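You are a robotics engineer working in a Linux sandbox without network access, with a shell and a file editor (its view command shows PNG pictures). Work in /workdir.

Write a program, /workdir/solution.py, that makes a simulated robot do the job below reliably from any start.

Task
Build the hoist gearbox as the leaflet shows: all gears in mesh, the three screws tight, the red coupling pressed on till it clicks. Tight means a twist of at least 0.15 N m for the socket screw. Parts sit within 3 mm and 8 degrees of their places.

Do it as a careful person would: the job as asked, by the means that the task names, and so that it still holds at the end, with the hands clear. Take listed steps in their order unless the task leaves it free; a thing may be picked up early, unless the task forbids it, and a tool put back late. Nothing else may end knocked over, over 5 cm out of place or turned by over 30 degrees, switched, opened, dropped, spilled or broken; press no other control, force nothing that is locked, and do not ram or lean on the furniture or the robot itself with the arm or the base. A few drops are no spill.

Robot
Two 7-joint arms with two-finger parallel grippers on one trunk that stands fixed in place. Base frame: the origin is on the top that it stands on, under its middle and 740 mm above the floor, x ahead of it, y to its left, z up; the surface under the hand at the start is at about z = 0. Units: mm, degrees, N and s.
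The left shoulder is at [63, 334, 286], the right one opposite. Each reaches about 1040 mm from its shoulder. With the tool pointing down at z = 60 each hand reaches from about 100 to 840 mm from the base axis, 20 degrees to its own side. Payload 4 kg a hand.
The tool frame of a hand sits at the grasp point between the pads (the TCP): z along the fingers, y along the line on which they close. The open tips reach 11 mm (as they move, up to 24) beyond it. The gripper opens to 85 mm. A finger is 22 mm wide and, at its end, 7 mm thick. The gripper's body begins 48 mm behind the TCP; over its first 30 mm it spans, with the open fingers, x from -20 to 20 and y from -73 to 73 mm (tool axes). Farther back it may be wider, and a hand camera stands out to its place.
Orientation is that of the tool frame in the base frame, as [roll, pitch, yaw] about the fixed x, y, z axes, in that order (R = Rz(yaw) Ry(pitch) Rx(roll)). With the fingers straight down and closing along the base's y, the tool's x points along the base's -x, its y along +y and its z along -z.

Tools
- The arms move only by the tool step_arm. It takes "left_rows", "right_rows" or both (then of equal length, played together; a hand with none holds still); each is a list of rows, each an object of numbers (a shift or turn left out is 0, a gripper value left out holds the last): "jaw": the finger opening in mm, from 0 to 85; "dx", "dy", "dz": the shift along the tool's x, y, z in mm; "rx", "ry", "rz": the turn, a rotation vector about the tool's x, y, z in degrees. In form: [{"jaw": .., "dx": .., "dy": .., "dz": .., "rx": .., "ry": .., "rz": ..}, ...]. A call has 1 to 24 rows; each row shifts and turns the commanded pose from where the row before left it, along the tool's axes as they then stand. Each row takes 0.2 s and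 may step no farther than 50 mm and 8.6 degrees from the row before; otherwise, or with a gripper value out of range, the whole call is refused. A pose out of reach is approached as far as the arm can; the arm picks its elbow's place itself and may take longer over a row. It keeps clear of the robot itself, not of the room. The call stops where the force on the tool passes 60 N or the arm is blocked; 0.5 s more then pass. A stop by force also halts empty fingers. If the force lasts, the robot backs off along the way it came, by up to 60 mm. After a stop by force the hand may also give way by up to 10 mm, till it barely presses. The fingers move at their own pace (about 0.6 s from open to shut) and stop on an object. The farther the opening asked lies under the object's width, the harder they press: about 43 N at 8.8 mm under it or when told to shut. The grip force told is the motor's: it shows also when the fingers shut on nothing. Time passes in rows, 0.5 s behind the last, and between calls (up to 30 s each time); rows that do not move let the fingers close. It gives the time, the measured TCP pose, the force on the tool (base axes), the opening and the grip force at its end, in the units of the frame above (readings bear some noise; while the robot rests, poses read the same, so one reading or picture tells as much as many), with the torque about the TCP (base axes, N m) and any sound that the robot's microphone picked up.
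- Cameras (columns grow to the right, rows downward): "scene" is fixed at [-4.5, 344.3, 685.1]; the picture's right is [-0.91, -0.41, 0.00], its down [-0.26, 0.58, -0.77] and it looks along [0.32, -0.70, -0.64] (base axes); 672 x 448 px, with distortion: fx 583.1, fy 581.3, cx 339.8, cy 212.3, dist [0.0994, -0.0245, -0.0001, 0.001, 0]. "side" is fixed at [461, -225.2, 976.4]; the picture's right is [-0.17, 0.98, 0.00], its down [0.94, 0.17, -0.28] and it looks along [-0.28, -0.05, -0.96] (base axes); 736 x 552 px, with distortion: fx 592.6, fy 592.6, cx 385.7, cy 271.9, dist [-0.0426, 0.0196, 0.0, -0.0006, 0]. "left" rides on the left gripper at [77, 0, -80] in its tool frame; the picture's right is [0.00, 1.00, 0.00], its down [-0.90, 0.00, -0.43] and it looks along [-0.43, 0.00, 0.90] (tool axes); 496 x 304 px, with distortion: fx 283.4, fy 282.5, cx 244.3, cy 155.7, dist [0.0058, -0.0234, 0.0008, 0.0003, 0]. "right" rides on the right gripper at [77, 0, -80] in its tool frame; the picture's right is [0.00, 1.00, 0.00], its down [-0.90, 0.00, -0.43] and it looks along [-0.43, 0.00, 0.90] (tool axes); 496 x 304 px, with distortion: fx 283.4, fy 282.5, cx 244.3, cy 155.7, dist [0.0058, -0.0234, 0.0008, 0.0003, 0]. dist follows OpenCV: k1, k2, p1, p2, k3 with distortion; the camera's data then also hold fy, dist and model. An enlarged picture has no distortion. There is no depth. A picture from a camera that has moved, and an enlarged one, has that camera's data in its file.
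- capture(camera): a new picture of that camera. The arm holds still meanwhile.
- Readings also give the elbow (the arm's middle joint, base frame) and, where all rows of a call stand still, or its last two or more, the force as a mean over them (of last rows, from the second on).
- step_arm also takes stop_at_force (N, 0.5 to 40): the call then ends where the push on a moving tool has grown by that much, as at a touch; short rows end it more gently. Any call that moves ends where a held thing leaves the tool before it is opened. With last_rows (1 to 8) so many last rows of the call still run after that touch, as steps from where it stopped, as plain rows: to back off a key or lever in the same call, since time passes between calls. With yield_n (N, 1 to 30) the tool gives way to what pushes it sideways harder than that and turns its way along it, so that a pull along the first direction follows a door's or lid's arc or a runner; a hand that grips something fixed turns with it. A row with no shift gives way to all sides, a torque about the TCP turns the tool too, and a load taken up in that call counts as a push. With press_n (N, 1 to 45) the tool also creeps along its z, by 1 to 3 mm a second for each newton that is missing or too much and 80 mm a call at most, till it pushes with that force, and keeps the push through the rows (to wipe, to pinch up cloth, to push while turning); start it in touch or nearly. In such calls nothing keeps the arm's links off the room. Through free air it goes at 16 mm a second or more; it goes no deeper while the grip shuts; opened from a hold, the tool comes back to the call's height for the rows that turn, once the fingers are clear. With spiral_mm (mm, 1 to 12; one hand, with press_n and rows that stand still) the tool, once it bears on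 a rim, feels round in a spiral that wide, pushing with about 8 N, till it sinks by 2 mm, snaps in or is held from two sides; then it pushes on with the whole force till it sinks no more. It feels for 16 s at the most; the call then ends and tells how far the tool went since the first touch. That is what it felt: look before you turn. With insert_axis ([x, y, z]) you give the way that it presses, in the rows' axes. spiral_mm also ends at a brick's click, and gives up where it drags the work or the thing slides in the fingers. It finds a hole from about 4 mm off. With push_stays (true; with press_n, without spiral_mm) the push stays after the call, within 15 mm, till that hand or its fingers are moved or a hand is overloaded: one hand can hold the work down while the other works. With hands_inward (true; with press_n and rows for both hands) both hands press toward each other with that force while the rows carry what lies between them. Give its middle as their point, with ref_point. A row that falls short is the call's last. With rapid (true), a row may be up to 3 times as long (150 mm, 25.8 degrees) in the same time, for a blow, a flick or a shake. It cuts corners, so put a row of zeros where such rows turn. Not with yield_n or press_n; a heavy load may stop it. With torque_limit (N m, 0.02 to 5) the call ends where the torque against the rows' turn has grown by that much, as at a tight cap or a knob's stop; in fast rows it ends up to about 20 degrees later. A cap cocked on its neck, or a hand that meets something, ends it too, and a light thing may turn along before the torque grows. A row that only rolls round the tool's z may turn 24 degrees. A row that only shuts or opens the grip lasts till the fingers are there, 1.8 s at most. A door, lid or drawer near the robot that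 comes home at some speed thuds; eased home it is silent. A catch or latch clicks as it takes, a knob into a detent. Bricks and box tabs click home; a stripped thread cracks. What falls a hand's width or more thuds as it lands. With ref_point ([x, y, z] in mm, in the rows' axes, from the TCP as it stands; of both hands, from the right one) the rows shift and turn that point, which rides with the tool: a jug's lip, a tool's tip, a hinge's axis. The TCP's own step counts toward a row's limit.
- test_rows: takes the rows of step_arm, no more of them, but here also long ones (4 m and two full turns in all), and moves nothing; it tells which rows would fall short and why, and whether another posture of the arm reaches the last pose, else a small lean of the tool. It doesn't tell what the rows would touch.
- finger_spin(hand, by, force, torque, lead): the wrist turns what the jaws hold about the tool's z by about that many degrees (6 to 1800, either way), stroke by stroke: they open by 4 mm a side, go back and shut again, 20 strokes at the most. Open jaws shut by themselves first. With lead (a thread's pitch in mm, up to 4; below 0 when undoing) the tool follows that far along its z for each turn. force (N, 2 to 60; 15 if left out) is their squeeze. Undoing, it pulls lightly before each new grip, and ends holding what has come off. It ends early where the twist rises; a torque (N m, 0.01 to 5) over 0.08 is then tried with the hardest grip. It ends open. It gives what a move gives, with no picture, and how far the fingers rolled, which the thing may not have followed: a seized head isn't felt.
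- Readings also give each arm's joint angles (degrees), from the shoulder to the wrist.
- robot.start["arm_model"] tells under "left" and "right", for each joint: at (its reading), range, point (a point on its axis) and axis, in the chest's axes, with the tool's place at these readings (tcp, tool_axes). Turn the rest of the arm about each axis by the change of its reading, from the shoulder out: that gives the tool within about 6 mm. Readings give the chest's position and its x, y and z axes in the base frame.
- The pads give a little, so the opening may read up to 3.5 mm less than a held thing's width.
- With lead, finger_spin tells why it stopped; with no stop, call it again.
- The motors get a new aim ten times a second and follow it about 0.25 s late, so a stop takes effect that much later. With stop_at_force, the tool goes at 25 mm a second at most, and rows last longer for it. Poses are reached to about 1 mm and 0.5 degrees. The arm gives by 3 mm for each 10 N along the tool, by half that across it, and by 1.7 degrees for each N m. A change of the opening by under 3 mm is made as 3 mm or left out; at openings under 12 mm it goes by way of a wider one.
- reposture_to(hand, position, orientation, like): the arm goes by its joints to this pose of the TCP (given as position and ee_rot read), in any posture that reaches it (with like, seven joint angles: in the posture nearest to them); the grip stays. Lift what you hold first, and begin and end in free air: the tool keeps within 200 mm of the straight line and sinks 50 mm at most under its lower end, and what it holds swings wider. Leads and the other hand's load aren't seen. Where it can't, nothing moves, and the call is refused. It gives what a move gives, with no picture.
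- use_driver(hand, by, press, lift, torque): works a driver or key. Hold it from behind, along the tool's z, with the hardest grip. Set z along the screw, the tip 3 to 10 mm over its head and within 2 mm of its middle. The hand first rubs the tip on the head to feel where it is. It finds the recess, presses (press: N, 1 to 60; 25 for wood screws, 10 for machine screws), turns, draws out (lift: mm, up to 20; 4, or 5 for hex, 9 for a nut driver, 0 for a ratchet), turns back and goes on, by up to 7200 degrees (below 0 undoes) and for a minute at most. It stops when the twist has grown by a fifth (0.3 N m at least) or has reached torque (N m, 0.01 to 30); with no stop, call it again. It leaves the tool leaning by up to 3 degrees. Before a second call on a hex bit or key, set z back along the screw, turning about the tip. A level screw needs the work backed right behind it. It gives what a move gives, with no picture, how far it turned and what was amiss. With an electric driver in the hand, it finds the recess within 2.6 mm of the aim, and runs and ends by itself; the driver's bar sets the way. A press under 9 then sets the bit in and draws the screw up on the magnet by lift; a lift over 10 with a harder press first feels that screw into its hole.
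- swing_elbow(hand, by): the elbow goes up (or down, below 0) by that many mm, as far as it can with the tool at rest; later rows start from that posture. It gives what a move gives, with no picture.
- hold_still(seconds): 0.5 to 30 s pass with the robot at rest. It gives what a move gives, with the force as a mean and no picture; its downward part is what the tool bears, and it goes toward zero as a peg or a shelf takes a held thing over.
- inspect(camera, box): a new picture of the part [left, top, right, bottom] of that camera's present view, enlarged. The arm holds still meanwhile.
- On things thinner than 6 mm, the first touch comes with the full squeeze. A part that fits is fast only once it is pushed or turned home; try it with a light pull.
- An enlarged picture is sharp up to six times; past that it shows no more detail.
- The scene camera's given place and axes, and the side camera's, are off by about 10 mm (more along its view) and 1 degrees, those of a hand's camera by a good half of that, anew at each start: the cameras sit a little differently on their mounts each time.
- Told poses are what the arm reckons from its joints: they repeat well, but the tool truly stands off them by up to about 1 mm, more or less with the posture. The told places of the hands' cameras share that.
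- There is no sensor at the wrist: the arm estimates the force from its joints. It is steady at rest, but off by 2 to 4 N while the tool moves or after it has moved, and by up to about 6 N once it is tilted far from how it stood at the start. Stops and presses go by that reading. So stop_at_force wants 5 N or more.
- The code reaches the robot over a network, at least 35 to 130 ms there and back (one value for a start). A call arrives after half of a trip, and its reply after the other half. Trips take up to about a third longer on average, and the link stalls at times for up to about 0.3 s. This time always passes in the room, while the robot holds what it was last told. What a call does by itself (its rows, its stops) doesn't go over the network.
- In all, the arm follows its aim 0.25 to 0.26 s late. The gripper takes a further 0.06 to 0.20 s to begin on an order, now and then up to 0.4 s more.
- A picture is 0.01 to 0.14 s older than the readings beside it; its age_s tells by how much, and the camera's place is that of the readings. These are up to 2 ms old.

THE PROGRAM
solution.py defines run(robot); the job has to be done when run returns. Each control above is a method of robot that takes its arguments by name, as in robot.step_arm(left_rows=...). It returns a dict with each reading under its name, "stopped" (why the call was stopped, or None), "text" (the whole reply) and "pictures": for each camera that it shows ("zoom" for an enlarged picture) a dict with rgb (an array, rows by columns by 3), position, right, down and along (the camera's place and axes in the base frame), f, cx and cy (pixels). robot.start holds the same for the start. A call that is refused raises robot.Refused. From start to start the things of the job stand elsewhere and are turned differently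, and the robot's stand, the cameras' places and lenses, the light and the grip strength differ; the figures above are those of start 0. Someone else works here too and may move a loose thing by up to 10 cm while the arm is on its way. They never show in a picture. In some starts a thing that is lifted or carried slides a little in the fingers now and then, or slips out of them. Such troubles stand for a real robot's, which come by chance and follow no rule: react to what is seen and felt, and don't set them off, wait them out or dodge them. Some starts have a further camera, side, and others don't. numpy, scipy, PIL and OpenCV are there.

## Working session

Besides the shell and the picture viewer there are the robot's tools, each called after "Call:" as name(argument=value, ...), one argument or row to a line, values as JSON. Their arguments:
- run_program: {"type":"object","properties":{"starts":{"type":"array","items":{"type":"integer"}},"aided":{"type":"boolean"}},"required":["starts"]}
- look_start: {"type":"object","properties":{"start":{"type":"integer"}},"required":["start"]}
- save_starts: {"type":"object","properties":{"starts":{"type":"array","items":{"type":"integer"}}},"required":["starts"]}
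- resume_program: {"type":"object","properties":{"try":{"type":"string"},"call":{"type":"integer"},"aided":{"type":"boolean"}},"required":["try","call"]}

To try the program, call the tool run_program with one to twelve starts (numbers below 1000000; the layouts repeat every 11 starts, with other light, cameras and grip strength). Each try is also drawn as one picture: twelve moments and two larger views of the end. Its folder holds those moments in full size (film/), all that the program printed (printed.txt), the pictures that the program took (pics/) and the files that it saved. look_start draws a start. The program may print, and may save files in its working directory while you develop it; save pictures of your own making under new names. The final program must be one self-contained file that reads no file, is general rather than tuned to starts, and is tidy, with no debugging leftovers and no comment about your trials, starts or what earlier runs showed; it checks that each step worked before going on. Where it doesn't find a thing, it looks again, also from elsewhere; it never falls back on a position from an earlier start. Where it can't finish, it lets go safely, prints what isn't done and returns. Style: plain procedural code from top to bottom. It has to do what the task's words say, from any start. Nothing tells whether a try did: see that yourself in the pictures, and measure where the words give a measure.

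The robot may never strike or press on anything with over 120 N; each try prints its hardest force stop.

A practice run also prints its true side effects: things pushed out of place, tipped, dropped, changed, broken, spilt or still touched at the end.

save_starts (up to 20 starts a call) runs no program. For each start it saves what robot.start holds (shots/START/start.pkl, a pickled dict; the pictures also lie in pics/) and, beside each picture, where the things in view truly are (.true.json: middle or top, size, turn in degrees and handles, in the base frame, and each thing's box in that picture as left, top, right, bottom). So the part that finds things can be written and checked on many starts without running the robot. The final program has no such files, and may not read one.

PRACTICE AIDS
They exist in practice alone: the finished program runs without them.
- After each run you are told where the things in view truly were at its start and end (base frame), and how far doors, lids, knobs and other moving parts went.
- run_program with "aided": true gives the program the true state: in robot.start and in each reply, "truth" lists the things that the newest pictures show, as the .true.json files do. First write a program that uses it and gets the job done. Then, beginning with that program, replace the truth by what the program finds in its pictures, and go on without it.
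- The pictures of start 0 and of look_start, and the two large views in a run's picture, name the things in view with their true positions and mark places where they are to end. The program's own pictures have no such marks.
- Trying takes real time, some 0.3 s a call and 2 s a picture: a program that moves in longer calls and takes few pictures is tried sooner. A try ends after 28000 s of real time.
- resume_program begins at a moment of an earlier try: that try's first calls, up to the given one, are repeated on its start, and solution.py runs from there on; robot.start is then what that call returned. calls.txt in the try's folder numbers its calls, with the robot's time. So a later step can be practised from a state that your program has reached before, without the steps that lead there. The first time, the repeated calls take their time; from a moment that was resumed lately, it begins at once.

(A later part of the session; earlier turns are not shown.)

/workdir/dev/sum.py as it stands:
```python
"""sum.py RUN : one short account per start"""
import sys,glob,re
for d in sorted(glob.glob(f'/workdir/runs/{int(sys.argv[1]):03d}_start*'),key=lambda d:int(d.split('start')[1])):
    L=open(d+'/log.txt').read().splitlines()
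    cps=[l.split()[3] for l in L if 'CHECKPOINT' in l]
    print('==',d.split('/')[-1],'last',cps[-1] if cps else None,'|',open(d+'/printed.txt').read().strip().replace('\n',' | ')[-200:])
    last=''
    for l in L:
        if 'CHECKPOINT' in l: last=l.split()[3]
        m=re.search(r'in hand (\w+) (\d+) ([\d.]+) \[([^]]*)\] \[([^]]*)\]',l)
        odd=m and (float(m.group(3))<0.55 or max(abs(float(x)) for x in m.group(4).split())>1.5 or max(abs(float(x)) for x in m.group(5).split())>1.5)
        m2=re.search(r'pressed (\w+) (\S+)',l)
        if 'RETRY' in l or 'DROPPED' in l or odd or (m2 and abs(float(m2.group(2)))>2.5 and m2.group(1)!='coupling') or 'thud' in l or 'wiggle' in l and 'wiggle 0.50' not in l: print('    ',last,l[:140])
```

Call:
run_program(
  starts=[1,5,6,7,9,10,20,21,22,23,24,25],
)

```text
start 1: the program ran to its end; ended at 1076 s after 590 calls; force stops 0; side effects: none; picture: runs/024_start1/film.png
truly, at the start (base frame, mm): bronze bush middle [334.0, -156.0, 8.0], turned -100.0 degrees; bronze bush middle [215.0, -190.0, 8.0], turned -82.0 degrees; bronze bush middle [132.0, -347.0, 8.0], turned -104.0 degrees; bronze bush middle [252.0, -342.0, 8.0], turned -84.0 degrees; planet gear middle [159.0, -160.0, 8.0], turned -67.0 degrees; planet gear middle [216.0, -269.0, 8.0], turned -93.0 degrees; planet gear middle [112.0, -250.0, 8.0], turned -92.0 degrees; sun gear shaft middle [188.0, -477.0, 38.0], turned -126.0 degrees; ring gear middle [383.0, -460.0, 9.0], turned -93.0 degrees; gearbox cover middle [384.0, -280.0, 27.0], turned -30.0 degrees; socket screw middle [395.0, -35.0, 22.0], turned -90.0 degrees; socket screw middle [395.0, -75.0, 22.0], turned -90.0 degrees; socket screw middle [395.0, -115.0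, 22.0], turned -90.0 degrees; drive coupling middle [267.0, -500.0, 15.0], turned -84.0 degrees; leaflet middle [584.0, -215.0, 133.0], turned -90.0 degrees; hex key middle [455.0, -75.0, 13.0], turned -90.0 degrees
truly, at the end (base frame, mm): bronze bush middle [255.0, -90.0, 24.0], turned -106.0 degrees; bronze bush middle [288.0, -90.0, 24.0], turned -121.0 degrees; bronze bush middle [238.0, -119.0, 24.0], turned 46.0 degrees; bronze bush middle [238.0, -61.0, 24.0], turned -2.0 degrees; planet gear middle [289.0, -89.0, 24.0], turned -87.0 degrees; planet gear middle [238.0, -61.0, 24.0], turned -63.0 degrees; planet gear middle [238.0, -119.0, 24.0], turned -111.0 degrees; sun gear shaft middle [255.0, -90.0, 54.0], turned -41.0 degrees; ring gear middle [255.0, -90.0, 25.0], turned -14.0 degrees; gearbox cover middle [244.0, -90.0, 43.0], turned -90.0 degrees; socket screw middle [297.0, -18.0, 28.0], turned -85.0 degrees; socket screw middle [172.0, -90.0, 28.0], turned 25.0 degrees; socket screw middle [352.0, -133.0, 12.0], turned -82.0 degrees; drive coupling middle [267.0, -500.0, 15.0], turned -84.0 degrees; leaflet middle [584.0, -215.0, 133.0], turned -90.0 degrees; hex key middle [455.0, -75.0, 13.0], turned -90.0 degrees
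Stopped: it is no longer where it was. Not fitted: screw, coupling
1180 77

start 5: the program ran to its end; ended at 1093 s after 514 calls; force stops 0; side effects: none; picture: runs/024_start5/film.png
truly, at the start (base frame, mm): bronze bush middle [217.0, -247.0, 8.0], turned -73.0 degrees; bronze bush middle [254.0, -261.0, 8.0], turned -115.0 degrees; bronze bush middle [192.0, -202.0, 8.0], turned -95.0 degrees; bronze bush middle [198.0, -395.0, 8.0], turned -95.0 degrees; planet gear middle [59.0, -104.0, 8.0], turned -76.0 degrees; planet gear middle [101.0, -235.0, 8.0], turned -91.0 degrees; planet gear middle [210.0, -333.0, 8.0], turned -65.0 degrees; sun gear shaft middle [91.0, -422.0, 38.0], turned -119.0 degrees; ring gear middle [403.0, -467.0, 9.0], turned -89.0 degrees; gearbox cover middle [384.0, -280.0, 27.0], turned -30.0 degrees; socket screw middle [395.0, -35.0, 22.0], turned -90.0 degrees; socket screw middle [395.0, -75.0, 22.0], turned -90.0 degrees; socket screw middle [395.0, -115.0, 22.0], turned -90.0 degrees; drive coupling middle [237.0, -497.0, 15.0], turned -65.0 degrees; hex key middle [455.0, -75.0, 13.0], turned -90.0 degrees; thrust washer middle [420.0, 145.0, 12.0], turned -90.0 degrees
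truly, at the end (base frame, mm): bronze bush middle [238.0, -61.0, 24.0], turned -35.0 degrees; bronze bush middle [255.0, -90.0, 24.0], turned -96.0 degrees; bronze bush middle [289.0, -90.0, 24.0], turned -85.0 degrees; bronze bush middle [238.0, -119.0, 24.0], turned -18.0 degrees; planet gear middle [289.0, -90.0, 24.0], turned -110.0 degrees; planet gear middle [238.0, -119.0, 24.0], turned -111.0 degrees; planet gear middle [239.0, -60.0, 24.0], turned -14.0 degrees; sun gear shaft middle [255.0, -90.0, 54.0], turned -12.0 degrees; ring gear middle [255.0, -91.0, 25.0], turned -14.0 degrees; gearbox cover middle [243.0, -90.0, 43.0], turned -90.0 degrees; socket screw middle [297.0, -18.0, 28.0], turned -93.0 degrees; socket screw middle [172.0, -90.0, 28.0], turned 24.0 degrees; socket screw middle [296.0, -162.0, 28.0], turned 137.0 degrees; drive coupling middle [255.0, -90.0, 91.0], turned 2.0 degrees; leaflet middle [584.0, -215.0, 133.0], turned -90.0 degrees; hex key middle [455.0, -75.0, 13.0], turned -90.0 degrees
The gearbox is built.
1299 66

start 6: the program ran to its end; ended at 695 s after 398 calls; force stops 0; side effects: none; picture: runs/024_start6/film.png
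truly, at the start (base frame, mm): bronze bush middle [220.0, -187.0, 8.0], turned -61.0 degrees; bronze bush middle [212.0, -313.0, 8.0], turned -87.0 degrees; bronze bush middle [217.0, -274.0, 8.0], turned -80.0 degrees; bronze bush middle [157.0, -269.0, 8.0], turned -55.0 degrees; planet gear middle [76.0, -102.0, 8.0], turned -121.0 degrees; planet gear middle [117.0, -191.0, 8.0], turned -41.0 degrees; planet gear middle [182.0, -363.0, 8.0], turned -98.0 degrees; sun gear shaft middle [193.0, -501.0, 38.0], turned -89.0 degrees; ring gear middle [361.0, -486.0, 9.0], turned -90.0 degrees; gearbox cover middle [384.0, -280.0, 27.0], turned -30.0 degrees; socket screw middle [395.0, -35.0, 22.0], turned -90.0 degrees; socket screw middle [395.0, -75.0, 22.0], turned -90.0 degrees; socket screw middle [395.0, -115.0, 22.0], turned -90.0 degrees; drive coupling middle [155.0, -424.0, 15.0], turned -107.0 degrees; leaflet middle [584.0, -215.0, 133.0], turned -90.0 degrees; hex key middle [455.0, -75.0, 13.0], turned -90.0 degrees
truly, at the end (base frame, mm): bronze bush middle [255.0, -90.0, 24.0], turned -129.0 degrees; bronze bush middle [238.0, -61.0, 24.0], turned -18.0 degrees; bronze bush middle [289.0, -90.0, 24.0], turned -59.0 degrees; bronze bush middle [238.0, -119.0, 24.0], turned -35.0 degrees; planet gear middle [289.0, -90.0, 24.0], turned -161.0 degrees; planet gear middle [238.0, -60.0, 24.0], turned -65.0 degrees; planet gear middle [239.0, -119.0, 24.0], turned -41.0 degrees; sun gear shaft middle [256.0, -88.0, 55.0], turned 23.0 degrees; ring gear middle [255.0, -90.0, 25.0], turned -6.0 degrees; gearbox cover middle [377.0, -271.0, 27.0], turned -80.0 degrees; socket screw middle [395.0, -35.0, 22.0], turned -90.0 degrees; socket screw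 middle [395.0, -75.0, 22.0], turned -90.0 degrees; socket screw middle [395.0, -115.0, 22.0], turned -90.0 degrees; drive coupling middle [155.0, -424.0, 15.0], turned -107.0 degrees; leaflet middle [584.0, -215.0, 133.0], turned -90.0 degrees; hex key middle [455.0, -75.0, 13.0], turned -90.0 degrees
Stopped: it does not go in. Not fitted: cover, screw, coupling
803 59

start 7: the program ran to its end; ended at 1075 s after 515 calls; force stops 0; side effects: none; picture: runs/024_start7/film.png
truly, at the start (base frame, mm): bronze bush middle [175.0, -223.0, 8.0], turned -116.0 degrees; bronze bush middle [251.0, -205.0, 8.0], turned -97.0 degrees; bronze bush middle [247.0, -307.0, 8.0], turned -115.0 degrees; bronze bush middle [280.0, -409.0, 8.0], turned -111.0 degrees; planet gear middle [111.0, -146.0, 8.0], turned -67.0 degrees; planet gear middle [187.0, -302.0, 8.0], turned -44.0 degrees; planet gear middle [171.0, -409.0, 8.0], turned -54.0 degrees; sun gear shaft middle [81.0, -452.0, 38.0], turned -71.0 degrees; ring gear middle [402.0, -449.0, 9.0], turned -88.0 degrees; gearbox cover middle [384.0, -280.0, 27.0], turned -30.0 degrees; socket screw middle [395.0, -35.0, 22.0], turned -90.0 degrees; socket screw middle [395.0, -75.0, 22.0], turned -90.0 degrees; socket screw middle [395.0, -115.0, 22.0], turned -90.0 degrees; drive coupling middle [238.0, -455.0, 15.0], turned -119.0 degrees; hex key middle [455.0, -75.0, 13.0], turned -90.0 degrees; leaflet middle [584.0, -215.0, 133.0], turned -90.0 degrees
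truly, at the end (base frame, mm): bronze bush middle [238.0, -119.0, 24.0], turned -104.0 degrees; bronze bush middle [289.0, -90.0, 24.0], turned -87.0 degrees; bronze bush middle [238.0, -61.0, 24.0], turned -54.0 degrees; bronze bush middle [255.0, -90.0, 24.0], turned -31.0 degrees; planet gear middle [289.0, -90.0, 24.0], turned -87.0 degrees; planet gear middle [238.0, -119.0, 24.0], turned -15.0 degrees; planet gear middle [238.0, -61.0, 24.0], turned 33.0 degrees; sun gear shaft middle [255.0, -90.0, 54.0], turned 49.0 degrees; ring gear middle [256.0, -90.0, 25.0], turned -14.0 degrees; gearbox cover middle [244.0, -90.0, 43.0], turned -90.0 degrees; socket screw middle [296.0, -18.0, 28.0], turned -96.0 degrees; socket screw middle [172.0, -90.0, 28.0], turned 15.0 degrees; socket screw middle [297.0, -162.0, 28.0], turned 162.0 degrees; drive coupling middle [256.0, -89.0, 91.0], turned 1.0 degrees; leaflet middle [584.0, -215.0, 133.0], turned -90.0 degrees; hex key middle [455.0, -75.0, 13.0], turned -90.0 degrees
The gearbox is built.
1260 65

start 9: the program ran to its end; ended at 311 s after 214 calls; force stops 0; side effects: none; picture: runs/024_start9/film.png
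truly, at the start (base frame, mm): bronze bush middle [260.0, -233.0, 8.0], turned -93.0 degrees; bronze bush middle [207.0, -280.0, 8.0], turned -85.0 degrees; bronze bush middle [259.0, -332.0, 8.0], turned -60.0 degrees; bronze bush middle [259.0, -412.0, 8.0], turned -93.0 degrees; planet gear middle [129.0, -220.0, 8.0], turned -85.0 degrees; planet gear middle [201.0, -204.0, 8.0], turned -84.0 degrees; planet gear middle [178.0, -330.0, 8.0], turned -76.0 degrees; sun gear shaft middle [92.0, -451.0, 38.0], turned -113.0 degrees; ring gear middle [363.0, -491.0, 9.0], turned -90.0 degrees; gearbox cover middle [384.0, -280.0, 27.0], turned -30.0 degrees; socket screw middle [395.0, -35.0, 22.0], turned -90.0 degrees; socket screw middle [395.0, -75.0, 22.0], turned -90.0 degrees; socket screw middle [395.0, -115.0, 22.0], turned -90.0 degrees; drive coupling middle [204.0, -419.0, 15.0], turned -58.0 degrees; leaflet middle [584.0, -215.0, 133.0], turned -90.0 degrees; hex key middle [455.0, -75.0, 13.0], turned -90.0 degrees
truly, at the end (base frame, mm): bronze bush middle [255.0, -90.0, 24.0], turned -82.0 degrees; bronze bush middle [207.0, -280.0, 8.0], turned -85.0 degrees; bronze bush middle [259.0, -332.0, 8.0], turned -60.0 degrees; bronze bush middle [289.0, -90.0, 24.0], turned -32.0 degrees; planet gear middle [129.0, -220.0, 8.0], turned -85.0 degrees; planet gear middle [201.0, -204.0, 8.0], turned -84.0 degrees; planet gear middle [178.0, -330.0, 8.0], turned -76.0 degrees; sun gear shaft middle [92.0, -451.0, 38.0], turned -113.0 degrees; ring gear middle [363.0, -491.0, 9.0], turned -90.0 degrees; gearbox cover middle [340.0, -354.0, 27.0], turned -30.0 degrees; socket screw middle [395.0, -35.0, 22.0], turned -90.0 degrees; socket screw middle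 [395.0, -75.0, 22.0], turned -90.0 degrees; socket screw middle [395.0, -115.0, 22.0], turned -90.0 degrees; drive coupling middle [204.0, -419.0, 15.0], turned -58.0 degrees; leaflet middle [584.0, -215.0, 133.0], turned -90.0 degrees; hex key middle [455.0, -75.0, 13.0], turned -90.0 degrees
Stopped: it is no longer where it was. Not fitted: bush, ring, planet, sun, cover, screw, coupling
408 62

start 10: the program ran to its end; ended at 1148 s after 528 calls; force stops 0; side effects: none; picture: runs/024_start10/film.png
truly, at the start (base frame, mm): bronze bush middle [262.0, -236.0, 8.0], turned -71.0 degrees; bronze bush middle [235.0, -284.0, 8.0], turned -80.0 degrees; bronze bush middle [260.0, -327.0, 8.0], turned -88.0 degrees; bronze bush middle [220.0, -380.0, 8.0], turned -100.0 degrees; planet gear middle [208.0, -218.0, 8.0], turned -73.0 degrees; planet gear middle [131.0, -242.0, 8.0], turned -57.0 degrees; planet gear middle [174.0, -323.0, 8.0], turned -59.0 degrees; sun gear shaft middle [109.0, -415.0, 38.0], turned -123.0 degrees; ring gear middle [360.0, -448.0, 9.0], turned -91.0 degrees; gearbox cover middle [384.0, -280.0, 27.0], turned -30.0 degrees; socket screw middle [395.0, -35.0, 22.0], turned -90.0 degrees; socket screw middle [395.0, -75.0, 22.0], turned -90.0 degrees; socket screw middle [395.0, -115.0, 22.0], turned -90.0 degrees; drive coupling middle [245.0, -471.0, 15.0], turned -54.0 degrees; leaflet middle [584.0, -195.0, 133.0], turned -90.0 degrees; hex key middle [455.0, -75.0, 13.0], turned -90.0 degrees
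truly, at the end (base frame, mm): bronze bush middle [255.0, -90.0, 24.0], turned -61.0 degrees; bronze bush middle [238.0, -61.0, 24.0], turned -19.0 degrees; bronze bush middle [289.0, -90.0, 24.0], turned -44.0 degrees; bronze bush middle [238.0, -119.0, 24.0], turned -28.0 degrees; planet gear middle [289.0, -90.0, 24.0], turned -64.0 degrees; planet gear middle [239.0, -119.0, 24.0], turned -64.0 degrees; planet gear middle [238.0, -60.0, 24.0], turned -16.0 degrees; sun gear shaft middle [255.0, -89.0, 54.0], turned -10.0 degrees; ring gear middle [256.0, -90.0, 25.0], turned -14.0 degrees; gearbox cover middle [244.0, -89.0, 43.0], turned -90.0 degrees; socket screw middle [296.0, -18.0, 28.0], turned -89.0 degrees; socket screw middle [172.0, -90.0, 28.0], turned 25.0 degrees; socket screw middle [297.0, -162.0, 28.0], turned 157.0 degrees; drive coupling middle [256.0, -89.0, 91.0], turned 0.0 degrees; leaflet middle [584.0, -195.0, 133.0], turned -90.0 degrees; hex key middle [455.0, -75.0, 13.0], turned -90.0 degrees
The gearbox is built.
1343 66

start 20: the program ran to its end; ended at 1063 s after 502 calls; force stops 0; side effects: none; picture: runs/024_start20/film.png
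truly, at the start (base frame, mm): bronze bush middle [260.0, -233.0, 8.0], turned -93.0 degrees; bronze bush middle [207.0, -280.0, 8.0], turned -85.0 degrees; bronze bush middle [259.0, -332.0, 8.0], turned -60.0 degrees; bronze bush middle [259.0, -412.0, 8.0], turned -93.0 degrees; planet gear middle [129.0, -220.0, 8.0], turned -85.0 degrees; planet gear middle [201.0, -204.0, 8.0], turned -84.0 degrees; planet gear middle [178.0, -330.0, 8.0], turned -76.0 degrees; sun gear shaft middle [92.0, -451.0, 38.0], turned -113.0 degrees; ring gear middle [363.0, -491.0, 9.0], turned -90.0 degrees; gearbox cover middle [384.0, -280.0, 27.0], turned -30.0 degrees; socket screw middle [395.0, -35.0, 22.0], turned -90.0 degrees; socket screw middle [395.0, -75.0, 22.0], turned -90.0 degrees; socket screw middle [395.0, -115.0, 22.0], turned -90.0 degrees; drive coupling middle [204.0, -419.0, 15.0], turned -58.0 degrees; leaflet middle [584.0, -215.0, 133.0], turned -90.0 degrees; soldering iron lead middle [831.0, -59.0, 174.0]
truly, at the end (base frame, mm): bronze bush middle [255.0, -90.0, 24.0], turned -82.0 degrees; bronze bush middle [238.0, -119.0, 24.0], turned -58.0 degrees; bronze bush middle [238.0, -61.0, 24.0], turned 9.0 degrees; bronze bush middle [289.0, -90.0, 24.0], turned -42.0 degrees; planet gear middle [238.0, -61.0, 24.0], turned -89.0 degrees; planet gear middle [289.0, -90.0, 24.0], turned -88.0 degrees; planet gear middle [239.0, -119.0, 24.0], turned -40.0 degrees; sun gear shaft middle [255.0, -90.0, 54.0], turned 20.0 degrees; ring gear middle [255.0, -89.0, 25.0], turned -6.0 degrees; gearbox cover middle [243.0, -89.0, 43.0], turned -90.0 degrees; socket screw middle [297.0, -18.0, 28.0], turned -87.0 degrees; socket screw middle [172.0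, -90.0, 28.0], turned 27.0 degrees; socket screw middle [297.0, -162.0, 28.0], turned 141.0 degrees; drive coupling middle [255.0, -90.0, 91.0], turned -1.0 degrees; leaflet middle [584.0, -215.0, 133.0], turned -90.0 degrees; hex key middle [455.0, -75.0, 13.0], turned -90.0 degrees
The gearbox is built.
1241 66

start 21: the program ran to its end; ended at 1104 s after 524 calls; force stops 0; side effects: none; picture: runs/024_start21/film.png
truly, at the start (base frame, mm): bronze bush middle [262.0, -236.0, 8.0], turned -71.0 degrees; bronze bush middle [235.0, -284.0, 8.0], turned -80.0 degrees; bronze bush middle [260.0, -327.0, 8.0], turned -88.0 degrees; bronze bush middle [220.0, -380.0, 8.0], turned -100.0 degrees; planet gear middle [208.0, -218.0, 8.0], turned -73.0 degrees; planet gear middle [131.0, -242.0, 8.0], turned -57.0 degrees; planet gear middle [174.0, -323.0, 8.0], turned -59.0 degrees; sun gear shaft middle [109.0, -415.0, 38.0], turned -123.0 degrees; ring gear middle [360.0, -448.0, 9.0], turned -91.0 degrees; gearbox cover middle [384.0, -280.0, 27.0], turned -30.0 degrees; socket screw middle [395.0, -35.0, 22.0], turned -90.0 degrees; socket screw middle [395.0, -75.0, 22.0], turned -90.0 degrees; socket screw middle [395.0, -115.0, 22.0], turned -90.0 degrees; drive coupling middle [245.0, -471.0, 15.0], turned -54.0 degrees; hex key middle [455.0, -75.0, 13.0], turned -90.0 degrees; thrust washer middle [420.0, 145.0, 12.0], turned -90.0 degrees
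truly, at the end (base frame, mm): bronze bush middle [255.0, -90.0, 24.0], turned -52.0 degrees; bronze bush middle [238.0, -61.0, 24.0], turned -13.0 degrees; bronze bush middle [289.0, -90.0, 24.0], turned -48.0 degrees; bronze bush middle [238.0, -119.0, 24.0], turned -39.0 degrees; planet gear middle [289.0, -90.0, 24.0], turned -63.0 degrees; planet gear middle [238.0, -119.0, 24.0], turned -63.0 degrees; planet gear middle [239.0, -61.0, 24.0], turned 8.0 degrees; ring gear middle [256.0, -89.0, 25.0], turned -14.0 degrees; gearbox cover middle [244.0, -90.0, 43.0], turned -90.0 degrees; socket screw middle [297.0, -18.0, 28.0], turned -87.0 degrees; socket screw middle [172.0, -90.0, 28.0], turned 26.0 degrees; socket screw middle [296.0, -162.0, 28.0], turned 159.0 degrees; drive coupling middle [256.0, -90.0, 91.0], turned 2.0 degrees; leaflet middle [584.0, -195.0, 133.0], turned -90.0 degrees; hex key middle [455.0, -75.0, 13.0], turned -90.0 degrees; brake disc middle [390.0, 530.0, 10.0], turned -70.0 degrees
The gearbox is built.
1301 67

start 22: the program ran to its end; ended at 1180 s after 542 calls; force stops 0; side effects: none; picture: runs/024_start22/film.png
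truly, at the start (base frame, mm): bronze bush middle [171.0, -205.0, 8.0], turned -59.0 degrees; bronze bush middle [225.0, -207.0, 8.0], turned -126.0 degrees; bronze bush middle [214.0, -304.0, 8.0], turned -116.0 degrees; bronze bush middle [222.0, -260.0, 8.0], turned -102.0 degrees; planet gear middle [136.0, -145.0, 8.0], turned -75.0 degrees; planet gear middle [135.0, -263.0, 8.0], turned -94.0 degrees; planet gear middle [179.0, -367.0, 8.0], turned -65.0 degrees; sun gear shaft middle [210.0, -486.0, 38.0], turned -81.0 degrees; ring gear middle [371.0, -463.0, 9.0], turned -82.0 degrees; gearbox cover middle [384.0, -280.0, 27.0], turned -30.0 degrees; socket screw middle [395.0, -35.0, 22.0], turned -90.0 degrees; socket screw middle [395.0, -75.0, 22.0], turned -90.0 degrees; socket screw middle [395.0, -115.0, 22.0], turned -90.0 degrees; drive coupling middle [266.0, -501.0, 15.0], turned -87.0 degrees; hex key middle [455.0, -75.0, 13.0], turned -90.0 degrees; leaflet middle [584.0, -215.0, 133.0], turned -90.0 degrees
truly, at the end (base frame, mm): bronze bush middle [238.0, -60.0, 24.0], turned -39.0 degrees; bronze bush middle [255.0, -90.0, 24.0], turned -127.0 degrees; bronze bush middle [238.0, -119.0, 24.0], turned -77.0 degrees; bronze bush middle [289.0, -90.0, 24.0], turned -84.0 degrees; planet gear middle [289.0, -90.0, 24.0], turned -87.0 degrees; planet gear middle [239.0, -119.0, 24.0], turned -87.0 degrees; planet gear middle [238.0, -60.0, 24.0], turned 9.0 degrees; sun gear shaft middle [255.0, -90.0, 54.0], turned 19.0 degrees; ring gear middle [256.0, -90.0, 25.0], turned -5.0 degrees; gearbox cover middle [243.0, -89.0, 43.0], turned -90.0 degrees; socket screw middle [296.0, -18.0, 28.0], turned -93.0 degrees; socket screw middle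 [172.0, -90.0, 28.0], turned 26.0 degrees; socket screw middle [297.0, -162.0, 28.0], turned 158.0 degrees; drive coupling middle [255.0, -90.0, 90.0], turned 0.0 degrees; leaflet middle [584.0, -215.0, 133.0], turned -90.0 degrees; hex key middle [455.0, -75.0, 13.0], turned -90.0 degrees
The gearbox is built.
1342 66

start 23: the program ran to its end; ended at 1429 s after 743 calls; force stops 0; side effects: none; picture: runs/024_start23/film.png
truly, at the start (base frame, mm): bronze bush middle [334.0, -156.0, 8.0], turned -100.0 degrees; bronze bush middle [215.0, -190.0, 8.0], turned -82.0 degrees; bronze bush middle [132.0, -347.0, 8.0], turned -104.0 degrees; bronze bush middle [252.0, -342.0, 8.0], turned -84.0 degrees; planet gear middle [159.0, -160.0, 8.0], turned -67.0 degrees; planet gear middle [216.0, -269.0, 8.0], turned -93.0 degrees; planet gear middle [112.0, -250.0, 8.0], turned -92.0 degrees; sun gear shaft middle [188.0, -477.0, 38.0], turned -126.0 degrees; ring gear middle [383.0, -460.0, 9.0], turned -93.0 degrees; gearbox cover middle [384.0, -280.0, 27.0], turned -30.0 degrees; socket screw middle [395.0, -35.0, 22.0], turned -90.0 degrees; socket screw middle [395.0, -75.0, 22.0], turned -90.0 degrees; socket screw middle [395.0, -115.0, 22.0], turned -90.0 degrees; drive coupling middle [267.0, -500.0, 15.0], turned -84.0 degrees; hex key middle [455.0, -75.0, 13.0], turned -90.0 degrees; thrust washer middle [420.0, 145.0, 12.0], turned -90.0 degrees
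truly, at the end (base frame, mm): bronze bush middle [255.0, -90.0, 24.0], turned -89.0 degrees; bronze bush middle [289.0, -90.0, 24.0], turned -112.0 degrees; bronze bush middle [238.0, -119.0, 24.0], turned 46.0 degrees; bronze bush middle [238.0, -61.0, 24.0], turned -1.0 degrees; planet gear middle [289.0, -90.0, 24.0], turned -87.0 degrees; planet gear middle [238.0, -60.0, 24.0], turned -63.0 degrees; planet gear middle [238.0, -119.0, 24.0], turned -111.0 degrees; sun gear shaft middle [255.0, -89.0, 54.0], turned -42.0 degrees; ring gear middle [256.0, -89.0, 25.0], turned -14.0 degrees; gearbox cover middle [244.0, -90.0, 43.0], turned -90.0 degrees; socket screw middle [297.0, -18.0, 28.0], turned -117.0 degrees; socket screw middle [172.0, -90.0, 28.0], turned 24.0 degrees; socket screw middle [296.0, -162.0, 31.0], turned -25.0 degrees; drive coupling middle [267.0, -500.0, 15.0], turned -84.0 degrees; leaflet middle [584.0, -215.0, 133.0], turned -90.0 degrees; hex key middle [455.0, -75.0, 13.0], turned -90.0 degrees
Stopped: none was found. Not fitted: screw, coupling
1545 68

start 24: the program ran to its end; ended at 1237 s after 595 calls; force stops 0; side effects: none; picture: runs/024_start24/film.png
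truly, at the start (base frame, mm): bronze bush middle [252.0, -228.0, 8.0], turned -101.0 degrees; bronze bush middle [144.0, -215.0, 8.0], turned -67.0 degrees; bronze bush middle [233.0, -333.0, 8.0], turned -88.0 degrees; bronze bush middle [231.0, -376.0, 8.0], turned -120.0 degrees; planet gear middle [77.0, -105.0, 8.0], turned -89.0 degrees; planet gear middle [199.0, -222.0, 8.0], turned -66.0 degrees; planet gear middle [181.0, -320.0, 8.0], turned -72.0 degrees; sun gear shaft middle [125.0, -476.0, 38.0], turned -109.0 degrees; ring gear middle [377.0, -463.0, 9.0], turned -103.0 degrees; gearbox cover middle [384.0, -280.0, 27.0], turned -30.0 degrees; socket screw middle [395.0, -35.0, 22.0], turned -90.0 degrees; socket screw middle [395.0, -75.0, 22.0], turned -90.0 degrees; socket screw middle [395.0, -115.0, 22.0], turned -90.0 degrees; drive coupling middle [232.0, -488.0, 15.0], turned -81.0 degrees; leaflet middle [586.0, -206.0, 133.0], turned -89.0 degrees; hex key middle [455.0, -75.0, 13.0], turned -90.0 degrees
truly, at the end (base frame, mm): bronze bush middle [255.0, -90.0, 24.0], turned -86.0 degrees; bronze bush middle [238.0, -120.0, 24.0], turned -68.0 degrees; bronze bush middle [238.0, -61.0, 24.0], turned -9.0 degrees; bronze bush middle [289.0, -90.0, 24.0], turned -69.0 degrees; planet gear middle [289.0, -89.0, 24.0], turned -135.0 degrees; planet gear middle [238.0, -61.0, 24.0], turned -40.0 degrees; planet gear middle [239.0, -119.0, 24.0], turned -40.0 degrees; sun gear shaft middle [255.0, -90.0, 54.0], turned 24.0 degrees; ring gear middle [256.0, -90.0, 25.0], turned -22.0 degrees; gearbox cover middle [243.0, -90.0, 43.0], turned -90.0 degrees; socket screw middle [296.0, -18.0, 28.0], turned -107.0 degrees; socket screw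 middle [172.0, -90.0, 28.0], turned 26.0 degrees; socket screw middle [297.0, -162.0, 28.0], turned 159.0 degrees; drive coupling middle [255.0, -90.0, 91.0], turned 0.0 degrees; leaflet middle [586.0, -206.0, 133.0], turned -89.0 degrees; hex key middle [455.0, -75.0, 13.0], turned -90.0 degrees
The gearbox is built.
1543 77

start 25: the program ran to its end; ended at 945 s after 560 calls; force stops 0; side effects: none; picture: runs/024_start25/film.png
truly, at the start (base frame, mm): bronze bush middle [174.0, -243.0, 8.0], turned -89.0 degrees; bronze bush middle [212.0, -237.0, 8.0], turned -118.0 degrees; bronze bush middle [209.0, -318.0, 8.0], turned -92.0 degrees; bronze bush middle [258.0, -355.0, 8.0], turned -75.0 degrees; planet gear middle [106.0, -130.0, 8.0], turned -117.0 degrees; planet gear middle [125.0, -206.0, 8.0], turned -84.0 degrees; planet gear middle [144.0, -302.0, 8.0], turned -91.0 degrees; sun gear shaft middle [69.0, -458.0, 38.0], turned -94.0 degrees; ring gear middle [401.0, -485.0, 9.0], turned -94.0 degrees; gearbox cover middle [384.0, -280.0, 27.0], turned -30.0 degrees; socket screw middle [395.0, -35.0, 22.0], turned -90.0 degrees; socket screw middle [395.0, -75.0, 22.0], turned -90.0 degrees; socket screw middle [395.0, -115.0, 22.0], turned -90.0 degrees; drive coupling middle [275.0, -441.0, 15.0], turned -73.0 degrees; hex key middle [455.0, -75.0, 13.0], turned -90.0 degrees; leaflet middle [584.0, -215.0, 133.0], turned -90.0 degrees
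truly, at the end (base frame, mm): bronze bush middle [238.0, -119.0, 24.0], turned -89.0 degrees; bronze bush middle [289.0, -90.0, 24.0], turned -102.0 degrees; bronze bush middle [238.0, -61.0, 24.0], turned -12.0 degrees; bronze bush middle [255.0, -90.0, 24.0], turned -6.0 degrees; planet gear middle [289.0, -90.0, 24.0], turned -167.0 degrees; planet gear middle [238.0, -60.0, 24.0], turned 57.0 degrees; planet gear middle [238.0, -119.0, 24.0], turned -74.0 degrees; sun gear shaft middle [195.0, -539.0, 13.0], turned -135.0 degrees; ring gear middle [255.0, -91.0, 25.0], turned -17.0 degrees; gearbox cover middle [390.0, -254.0, 27.0], turned -38.0 degrees; socket screw middle [395.0, -35.0, 22.0], turned -90.0 degrees; socket screw middle [395.0, -75.0, 22.0], turned -90.0 degrees; socket screw middle [395.0, -115.0, 22.0], turned -90.0 degrees; drive coupling middle [275.0, -441.0, 15.0], turned -73.0 degrees; leaflet middle [584.0, -215.0, 133.0], turned -90.0 degrees; hex key middle [455.0, -75.0, 13.0], turned -90.0 degrees
Stopped: none was found. Not fitted: sun, cover, screw, coupling
917 102
```

```bash
cd /workdir; python3 dev/sum.py 24 | cut -c1-150 | awk '/^==/{n=0} n++<14'
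```

```text
== 024_start1 last drop984.6 | Stopped: it is no longer where it was. Not fitted: screw, coupling | 1180 77
     ring1 [201 t302] RETRY it slipped out of the fingers
     ring1 [201 t302] DROPPED planet [ 331.2 -372.4   96.4]
     planet2 [307 t466] RETRY it slipped out of the fingers
     planet2 [307 t466] DROPPED planet [ 329.9 -351.3   96. ]
     planet3 [376 t575] in hand sun 102 0.42 [-0.04  0.28 -0.02] [-0.01  0.03 -0.39]
     screw2 [509 t985] RETRY it slipped out of the fingers
     screw2 [509 t985] DROPPED screw [ 345.  -142.1   99.7]
     drop984.6 [527 t1010] RETRY it is no longer where it was
     drop984.6 [532 t1014] RETRY it is no longer where it was
     drop984.6 [537 t1016] RETRY it is no longer where it was
     drop984.6 [560 t1043] RETRY the grip missed
     drop984.6 [584 t1071] RETRY the grip missed
     drop984.6 [589 t1074] RETRY it is no longer where it was
== 024_start5 last coupling1 | The gearbox is built. | 1299 66
     screw3 [501 t1066] in hand coupling 91 0.67 [-0.13  0.07  0.12] [0.01 0.22 2.1 ]
== 024_start6 last sun1 | Stopped: it does not go in. Not fitted: cover, screw, coupling | 803 59
     planet3 [304 t462] in hand sun 68 0.46 [0.11 0.24 0.03] [ 0.01 -0.05 -0.3 ]
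     sun1 [319 t495] in hand cover 71 0.73 [-1.76 -0.1  -0.12] [ 0.15  0.2  -0.05]
     sun1 [324 t511] wiggle 1.00 [254.83 -90.4   65.52] [0.9, 1.8, 2.8]
     sun1 [325 t514] wiggle 1.50 [255.13 -89.9   65.41] [-0.6, 0.4, 4.7]
     sun1 [326 t518] wiggle 2.00 [254.73 -89.69  65.41] [0.2, -0.5, 4.3]
     sun1 [326 t518] RETRY it does not go in
     sun1 [337 t541] wiggle 1.00 [255.04 -90.17  65.39] [1.3, 0.5, 2.3]
     sun1 [338 t545] wiggle 1.50 [255.04 -90.17  65.4 ] [-0.1, -0.6, 3.5]
     sun1 [339 t549] wiggle 2.00 [254.84 -89.77  65.4 ] [1.5, -1.4, 3.9]
     sun1 [339 t549] RETRY it does not go in
     sun1 [349 t570] wiggle 1.00 [255.09 -90.06  65.37] [0.0, 0.4, 1.8]
     sun1 [350 t574] wiggle 1.50 [254.9  -90.36  65.38] [0.1, -0.1, 1.5]
     sun1 [351 t578] wiggle 2.00 [254.8  -89.96  65.38] [1.5, -0.8, 4.0]
== 024_start7 last coupling1 | The gearbox is built. | 1260 65
     ring1 [222 t322] pressed planet 10.34
     planet3 [306 t458] in hand sun 67 0.43 [-0.37  0.33  0.01] [-0.04 -0.01 -0.09]
== 024_start9 last bush2 | Stopped: it is no longer where it was. Not fitted: bush, ring, planet, sun, cover, screw, coupling | 408 62
     bush1 [92 t140] RETRY the hand did not get to its place (stopped in row 8 (right hand): the force on the tool changed by as much as was asked; th
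     bush2 [165 t254] RETRY it is no longer where it was
     bush2 [173 t263] RETRY it is no longer where it was
     bush2 [181 t272] RETRY it is no longer where it was
     bush2 [189 t281] RETRY it is no longer where it was
     bush2 [197 t290] RETRY it is no longer where it was
     bush2 [205 t299] RETRY it is no longer where it was
     bush2 [213 t308] RETRY it is no longer where it was
== 024_start10 last coupling1 | The gearbox is built. | 1343 66
     planet3 [323 t518] in hand sun 69 0.34 [-0.11  0.56 -0.06] [-0.    0.08 -0.23]
== 024_start20 last coupling1 | The gearbox is built. | 1241 66
     planet3 [297 t469] in hand sun 67 0.29 [0.7  0.06 0.06] [-0.01 -0.08 -0.25]
     screw3 [489 t1034] in hand coupling 89 0.67 [0.2 0.5 0.4] [-0.04  0.02 -1.82]
== 024_start21 last coupling1 | The gearbox is built. | 1301 67
     planet2 [289 t446] pressed planet 9.94
== 024_start22 last coupling1 | The gearbox is built. | 1342 66
     bush1 [95 t155] RETRY it is no longer where it was
     bush4 [189 t297] RETRY it is no longer where it was
     bush4 [195 t302] RETRY it is no longer where it was
     planet1 [284 t449] pressed planet 10.64
     planet3 [344 t555] in hand sun 79 0.33 [0.   0.52 0.  ] [-0.   -0.   -0.02]
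== 024_start23 last drop1104.8 | Stopped: none was found. Not fitted: screw, coupling | 1545 68
     planet3 [312 t474] in hand sun 68 0.30 [ 0.11  1.03 -0.  ] [-0.   -0.01 -0.39]
     screw2 [523 t1096] RETRY the fingers met something
     screw2 [531 t1105] RETRY it slipped out of the fingers
     screw2 [531 t1105] DROPPED screw [ 298.5 -169.2   93.9]
     drop1104.8 [575 t1173] RETRY none was found
     drop1104.8 [617 t1236] RETRY none was found
     drop1104.8 [658 t1301] RETRY none was found
     drop1104.8 [702 t1364] RETRY none was found
     drop1104.8 [742 t1425] RETRY none was found
== 024_start24 last coupling1 | The gearbox is built. | 1543 77
     bush3 [146 t213] RETRY it is no longer where it was
     planet3 [317 t459] in hand sun 70 0.41 [ 0.17 -0.48 -0.03] [-0.1   0.05  0.01]
     sun1 [343 t514] wiggle 1.00 [254.88 -90.3   64.54] [0.6, -2.0, 4.0]
     sun1 [344 t518] wiggle 1.50 [254.08 -90.8   64.44] [0.8, -2.8, 3.3]
     sun1 [345 t522] wiggle 2.00 [254.78 -89.61  49.64] [-1.2, 0.8, -2.8]
     sun1 [345 t522] RETRY it does not go in
     sun1 [354 t542] wiggle 1.00 [254.24 -90.58  64.54] [-0.6, -0.1, 3.3]
     sun1 [355 t546] wiggle 1.50 [255.24 -89.39  63.93] [-0.3, -1.0, 3.7]
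     sun1 [356 t549] wiggle 2.00 [254.94 -89.49  63.94] [-0.7, 2.0, 1.9]
     sun1 [356 t549] RETRY it does not go in
     sun1 [363 t566] wiggle 1.00 [254.62 -90.02  64.17] [1.0, -1.2, 3.1]
     sun1 [364 t570] wiggle 1.50 [254.42 -89.93  64.18] [0.1, -0.5, 0.7]
     sun1 [365 t574] wiggle 2.00 [254.72 -90.13  64.17] [0.7, 0.3, 4.8]
== 024_start25 last drop548.0 | Stopped: none was found. Not fitted: sun, cover, screw, coupling | 917 102
     planet1 [241 t386] RETRY it slipped out of the fingers
     planet1 [241 t386] DROPPED planet [ 314.7 -152.4   94.8]
     planet3 [333 t538] RETRY the hand did not get to its place (stopped in row 5 (right hand): the force on the tool changed by as much as was asked;
     planet3    #339 heard: thud | stopped in row 1 (right hand): the held thing left the tool; the commanded pose is now the measured one
     planet3 [339 t548] RETRY it slipped out of the fingers
     planet3 [339 t548] DROPPED sun [ 140.6 -501.4  189.6]
     drop548.0 [389 t638] RETRY none was found
     drop548.0 [430 t714] RETRY none was found
     drop548.0 [473 t788] RETRY none was found
     drop548.0 [517 t865] RETRY none was found
     drop548.0 [559 t940] RETRY none was found
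```

```bash
cd /workdir; for s in 1 5 6 7 10 20 21 22 23 24; do echo == $s; awk '/in hand sun/{f=1} /CHECKPOINT sun1/{f=0} f' runs/024_start$s/log.txt | grep -v '^   #' | head -8 | cut -d']' -f2- | cut -c1-90;  awk '/in hand cover/{f=1} /CHECKPOINT cover1/{f=0} f' runs/024_start$s/log.txt | grep -v '^   #' | head -4 | cut -d']' -f2- | cut -c1-90; done
```

```text
== 1
 in hand sun 102 0.42 [-0.04  0.28 -0.02] [-0.01  0.03 -0.39]
 over [ 0.25  0.05 -0.5 ] [0.09 0.04 0.26]
 push 8 True [254.34 -89.85  30.  ] [-1.8, 0.7, -0.9]
 push 38 True [254.66 -90.06  16.2 ] [0.4, 0.4, -1.4]
 seated sun 103 0.76 [-0.04  0.04  0.28] [-0.01  0.06 79.  ]
 in hand cover 105 0.81 [ 0.22  0.09 -0.28] [-0.13  0.31 -0.17]
 over [-0.15 -0.09 -0.34] [-0.03 -0.21  0.22]
 push 8 False [254.84 -90.39  15.96] [-0.6, 1.7, -3.1]
 seated cover 106 0.67 [ 0.04 -0.13 -0.79] [ -0.1   -0.08 -59.87]
== 5
 in hand sun 69 0.63 [0.24 0.12 0.03] [ 0.04 -0.05 -0.14]
 over [ 0.08 -0.03 -0.22] [ 0.2  -0.04 -0.1 ]
 push 8 True [254.99 -90.46  30.08] [-0.6, -0.8, -2.8]
 push 38 True [255.66 -90.09  15.09] [-0.2, 0.0, -1.8]
 seated sun 70 0.81 [-0.33  0.37  0.55] [ -0.     0.03 106.53]
 in hand cover 72 0.79 [ 0.37  0.05 -0.15] [ 0.01  0.17 -0.2 ]
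 over [ 0.15  0.08 -0.24] [-0.19 -0.07  0.15]
 push 8 False [255.26 -90.95  16.06] [0.3, -1.8, -1.0]
 seated cover 73 0.74 [ 0.02 -0.17 -0.11] [ -0.04  -0.18 -60.46]
== 6
 in hand sun 68 0.46 [0.11 0.24 0.03] [ 0.01 -0.05 -0.3 ]
 over [-0.24 -0.15  0.73] [-0.01 -0.1   0.13]
 push 8 True [255.65 -90.5   26.93] [-1.5, -0.3, -1.0]
 push 38 True [255.78 -88.87  16.13] [-0.5, 0.4, 0.2]
 seated sun 69 0.53 [-0.19  0.12 -3.83] [  0.08   0.01 117.11]
 in hand cover 71 0.73 [-1.76 -0.1  -0.12] [ 0.15  0.2  -0.05]
 over [0.03 0.16 0.52] [-0.35 -0.1  -0.34]
 push 8 True [255.02 -89.39  65.42] [0.5, -0.8, -4.3]
 wiggle 0.50 [256.02 -87.9   65.41] [0.4, -0.6, 3.6]
== 7
 in hand sun 67 0.43 [-0.37  0.33  0.01] [-0.04 -0.01 -0.09]
 over [ 0.01 -0.1  -0.19] [-0.04 -0.02  0.08]
 push 8 True [254.89 -89.81  30.51] [0.2, -0.2, 1.0]
 push 38 False [255.65 -89.32  16.31] [-2.0, -3.1, 34.7]
 seated sun 68 0.61 [ 0.02 -0.02 -0.49] [  0.1    0.09 108.97]
 in hand cover 70 0.79 [ 0.4   0.55 -0.32] [-0.04  0.27 -0.07]
 over [-0.29  0.17 -0.07] [ 0.16 -0.07 -0.08]
 push 8 False [254.78 -90.04  15.83] [0.2, 2.6, -2.1]
 seated cover 71 0.72 [ 0.05  0.37 -0.24] [ -0.04  -0.19 -60.27]
== 10
 in hand sun 69 0.34 [-0.11  0.56 -0.06] [-0.    0.08 -0.23]
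 over [-0.2   0.13 -0.34] [ 0.15 -0.26  0.08]
 push 8 True [254.68 -90.18  26.06] [1.2, -0.1, 1.1]
 push 38 False [255.35 -89.86  14.36] [-3.3, -5.4, 33.3]
 seated sun 70 0.80 [-0.4   0.34 -0.64] [  0.08  -0.07 109.89]
 in hand cover 72 0.79 [ 0.36  0.63 -0.24] [ 0.03  0.44 -0.11]
 over [ 0.29  0.17 -0.06] [-0.07 -0.24 -0.16]
 push 8 False [255.19 -90.23  16.13] [0.2, -0.6, -4.6]
 seated cover 73 0.72 [0.05 0.42 0.  ] [  0.05  -0.11 -60.2 ]
== 20
 in hand sun 67 0.29 [0.7  0.06 0.06] [-0.01 -0.08 -0.25]
 over [ 0.09  0.32 -0.31] [-0.1  -0.42  0.11]
 push 8 True [255.93 -89.58  28.29] [0.2, -1.5, 2.5]
 push 38 True [256.07 -89.31  15.09] [-1.3, -0.2, 0.5]
 seated sun 68 0.83 [ 0.12 -0.1  -0.61] [  0.11   0.24 140.44]
 in hand cover 70 0.82 [0.69 0.12 0.03] [-0.16  0.19 -0.21]
 over [0.29 0.1  0.55] [-0.16 -0.29 -0.08]
 push 8 False [255.48 -89.72  15.65] [2.2, 1.4, -0.6]
 seated cover 71 0.77 [0.02 0.7  0.2 ] [  0.04  -0.18 -60.2 ]
== 21
 in hand sun 69 0.56 [-0.04 -0.4   0.05] [-0.02 -0.06 -0.16]
 over [-0.01  0.15 -0.23] [-0.06  0.02  0.03]
 push 8 True [254.91 -89.14  30.37] [0.3, -0.4, -2.6]
 push 38 False [255.82 -88.91  15.67] [-4.5, -3.1, 31.1]
 seated sun 70 0.81 [ 0.29 -0.23 -0.83] [ -0.01  -0.11 110.42]
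 in hand cover 72 0.80 [-0.23  0.   -0.38] [-0.21  0.27 -0.02]
 over [-0.16  0.09 -0.57] [-0.01  0.23  0.32]
 push 8 False [255.56 -89.31  16.03] [-0.1, 1.2, -4.1]
 seated cover 73 0.73 [ 0.05  0.01 -0.19] [  0.01  -0.14 -59.74]
== 22
 in hand sun 79 0.33 [0.   0.52 0.  ] [-0.   -0.   -0.02]
 over [0.26 0.05 0.36] [-0.14 -0.01  0.02]
 push 8 True [255.65 -89.72  29.96] [-0.6, 1.1, -0.1]
 push 38 True [255.98 -89.93  15.47] [-2.4, 0.9, 1.4]
 seated sun 80 0.83 [ 0.06 -0.02 -2.12] [ -0.01  -0.14 108.57]
 in hand cover 82 0.86 [ 0.84 -0.   -0.25] [-0.01  0.45 -0.05]
 over [-0.06  0.07  0.21] [-0.41 -0.15 -0.22]
 push 8 False [255.03 -90.3   15.91] [-2.3, -0.5, 1.1]
 seated cover 83 0.75 [-0.07  1.04 -0.15] [  0.13  -0.18 -60.12]
== 23
 in hand sun 68 0.30 [ 0.11  1.03 -0.  ] [-0.   -0.01 -0.39]
 over [-0.05 -0.05  0.02] [-0.09 -0.06  0.1 ]
 push 8 True [255.57 -91.69  28.42] [1.6, 0.2, -1.5]
 push 38 True [255.34 -91.34  15.92] [-0.2, -0.7, 1.0]
 seated sun 69 0.85 [-0.21  0.29 -0.36] [ 0.04 -0.05 78.57]
 in hand cover 71 0.78 [ 1.19  0.45 -0.62] [ 0.17  0.46 -0.03]
 over [-0.26 -0.06 -0.27] [-0.13 -0.16  0.15]
 push 8 False [255.42 -91.54  16.23] [0.6, -1.4, -2.2]
 seated cover 72 0.73 [ 0.04 -0.01 -0.34] [  0.18  -0.17 -60.1 ]
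== 24
 in hand sun 70 0.41 [ 0.17 -0.48 -0.03] [-0.1   0.05  0.01]
 over [ 0.24 -0.01 -0.64] [-0.04  0.03 -0.16]
 push 8 True [254.6  -89.94  30.86] [-1.0, 0.7, 0.8]
 push 38 False [255.18 -88.92  15.76] [-4.6, -5.0, 37.3]
 seated sun 71 0.62 [-0.08  0.05 -1.96] [ -0.11   0.19 107.39]
 in hand cover 73 0.80 [ 0.46 -0.49 -0.31] [-0.09  0.28 -0.14]
 over [ 0.13 -0.27  0.04] [0.21 0.12 0.1 ]
 push 8 True [254.38 -88.81  64.54] [0.1, -2.2, -1.1]
 wiggle 0.50 [255.28 -90.2   64.54] [0.8, 0.9, 1.0]
```

```bash
cd /workdir; echo 9; sed -n '/CHECKPOINT bush1/,$p' runs/024_start9/log.txt | cut -c1-130 | sed -n '1,6p;28,44p'; echo 23;  grep -A12 -B8 'RETRY the fingers met' runs/024_start23/log.txt | cut -c1-230; echo 25; grep -B7 -A1 'RETRY the hand did' runs/024_start25/full.txt | cut -c1-200
```

```text
9
[83 t124] CHECKPOINT bush1 call 83
[86 t130] examine bush 37 0.95 [ 259.01 -412.78    0.11] -0.00 True
[89 t134] grip bush lean 10.00 twist 2.52 off [0.88 0.05 0.46] [0.77 0.09 0.38] 15.20
[92 t140] RETRY the hand did not get to its place (stopped in row 8 (right hand): the force on the tool changed by as much as was 
[97 t147] examine planet 40 0.92 [ 177.91 -329.31   -0.1 ] -3.67 True
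[98 t147] examine coupling 41 0.71 [ 204.34 -418.7    -0.08] -57.47 True
[162 t250] CHECKPOINT bush2 call 162
[165 t254] examine bush 73 0.69 [ 258.21 -332.67    0.27] -0.00 False
[165 t254] RETRY it is no longer where it was
[170 t258] examine bush 76 0.84 [ 258.97 -331.62    0.13] -0.00 True
[173 t263] examine bush 77 0.71 [ 258.42 -332.89   -0.02] -0.00 False
[173 t263] RETRY it is no longer where it was
[178 t267] examine bush 80 0.86 [ 258.88 -331.44    0.14] -0.00 True
[181 t272] examine bush 81 0.67 [ 258.32 -332.71    0.04] -0.00 False
[181 t272] RETRY it is no longer where it was
[186 t276] examine bush 84 0.83 [ 258.9  -331.55    0.14] -0.00 True
[189 t281] examine bush 85 0.68 [ 258.4  -332.88    0.13] -0.00 False
[189 t281] RETRY it is no longer where it was
[194 t286] examine bush 88 0.85 [ 259.1  -331.25    0.14] -0.00 True
[197 t290] examine bush 89 0.69 [ 258.54 -332.75   -0.03] -0.00 False
[197 t290] RETRY it is no longer where it was
[202 t294] examine bush 92 0.82 [ 259.21 -331.48    0.13] -0.00 True
[205 t299] examine bush 93 0.67 [ 258.32 -332.94    0.13] -0.00 False
23
[498 t1003] examine screw 86 0.90 [ 394.92 -116.7    10.07] 0.00 True
[501 t1007] grip screw lean 0.00 twist -2.44 off [ 0.47  0.1  -1.14] [ 0.38  0.05 -1.14] 13.20
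[505 t1013] in hand screw 87 0.78 [-0.18  1.05 -0.  ] [-0.01  0.07  0.  ]
[507 t1016] over [ 0.02 -0.02 -0.4 ] [0.24 0.04 0.06]
[508 t1018] push 8 True [ 294.36 -161.71   24.61] [-2.7, 0.5, 2.9]
[511 t1021] seated screw 88 0.91 [-1.41 -0.1   8.56] [  -0.14   -0.15 -114.3 ]
[521 t1089] seated screw 89 0.86 [-1.52 -0.11  4.18] [  -0.07   -0.08 -114.3 ]
   #522 stopped in row 16 (right hand): the held thing left the tool; the commanded pose is now the measured one
[523 t1096] RETRY the fingers met something
[526 t1099] examine screw 90 0.87 [ 295.74 -163.76   20.05] -114.30 True
[529 t1103] grip screw lean 0.00 twist -88.19 off [-0.48  0.43 -0.65] [-0.4  -0.87 -0.65] 11.10
   #531 stopped in row 3 (right hand): the held thing left the tool; the commanded pose is now the measured one
[531 t1105] RETRY it slipped out of the fingers
[531 t1105] DROPPED screw [ 298.5 -169.2   93.9]
[531 t1105] CHECKPOINT drop1104.8 call 531
[536 t1110] examine coupling 93 0.75 [ 266.58 -499.38   -0.15] 36.39 True
[575 t1173] RETRY none was found
[617 t1236] RETRY none was found
[658 t1301] RETRY none was found
[702 t1364] RETRY none was found
[742 t1425] RETRY none was found
25
   #328 [256.0, -516.2, 103.4] [-179.8, 0.2, -40.4] F[0.9, 0.8, 0.1] T[-0.25, 0.2, 0.22] o22.8 g0.1 j[-46, 17, -2, 135, 1, 29, 3]  
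   #329 [255.6, -516.0, 48.4] [-180.0, 0.4, -40.1] F[0.4, 1.5, 0.5] T[-0.32, 0.23, 0.26] o22.8 g0.0 j[-44, 27, -1, 138, 1, 16, 2] {'stop_at_force': 9} 
   #330 [255.8, -516.4, 48.6] [-180.0, 0.4, -40.1] F[-1.1, 0.5, 0.7] T[-0.21, -0.01, 0.32] o13.7 g54.3 j[-44, 27, -1, 138, 1, 16, 2]  
[330 t530] grip sun lean 0.00 twist 3.30 off [-0.39 -0.49  0.57] [ 0.02 -0.31  0.37] 13.70
   #331 [256.2, -516.6, 60.9] [-180.0, 0.4, -40.1] F[-0.9, 0.0, -1.5] T[-0.24, -0.11, 0.05] o13.7 g54.5 j[-44, 24, -1, 137, 1, 19, 2]  
   #332 [255.2, -89.3, 115.0] [-179.9, 0.1, 58.5] F[-0.1, 0.6, -2.0] T[-0.02, 0.03, 0.05] o14.1 g54.9 j[23, 23, -35, 126, 22, 37, -15]  
   #333 [258.8, -84.2, 104.0] [179.9, -0.1, 58.8] F[-0.6, 0.0, -1.3] T[-0.01, -0.05, 0.19] o13.3 g54.1 j[25, 25, -33, 126, 24, 35, -17] {'stop_at_force': 14} stopped in row 5 (right hand): the force o
[333 t538] RETRY the hand did not get to its place (stopped in row 5 (right hand): the force on the tool changed by as much as was asked; the commanded pose now lies on the row's line, as far along as
   #334 [258.9, -84.3, 134.1] [179.5, -0.1, 58.8] F[0.3, 0.5, -1.8] T[-0.06, 0.14, -0.13] o13.3 g54.4 j[23, 21, -36, 124, 19, 41, -13]  
```

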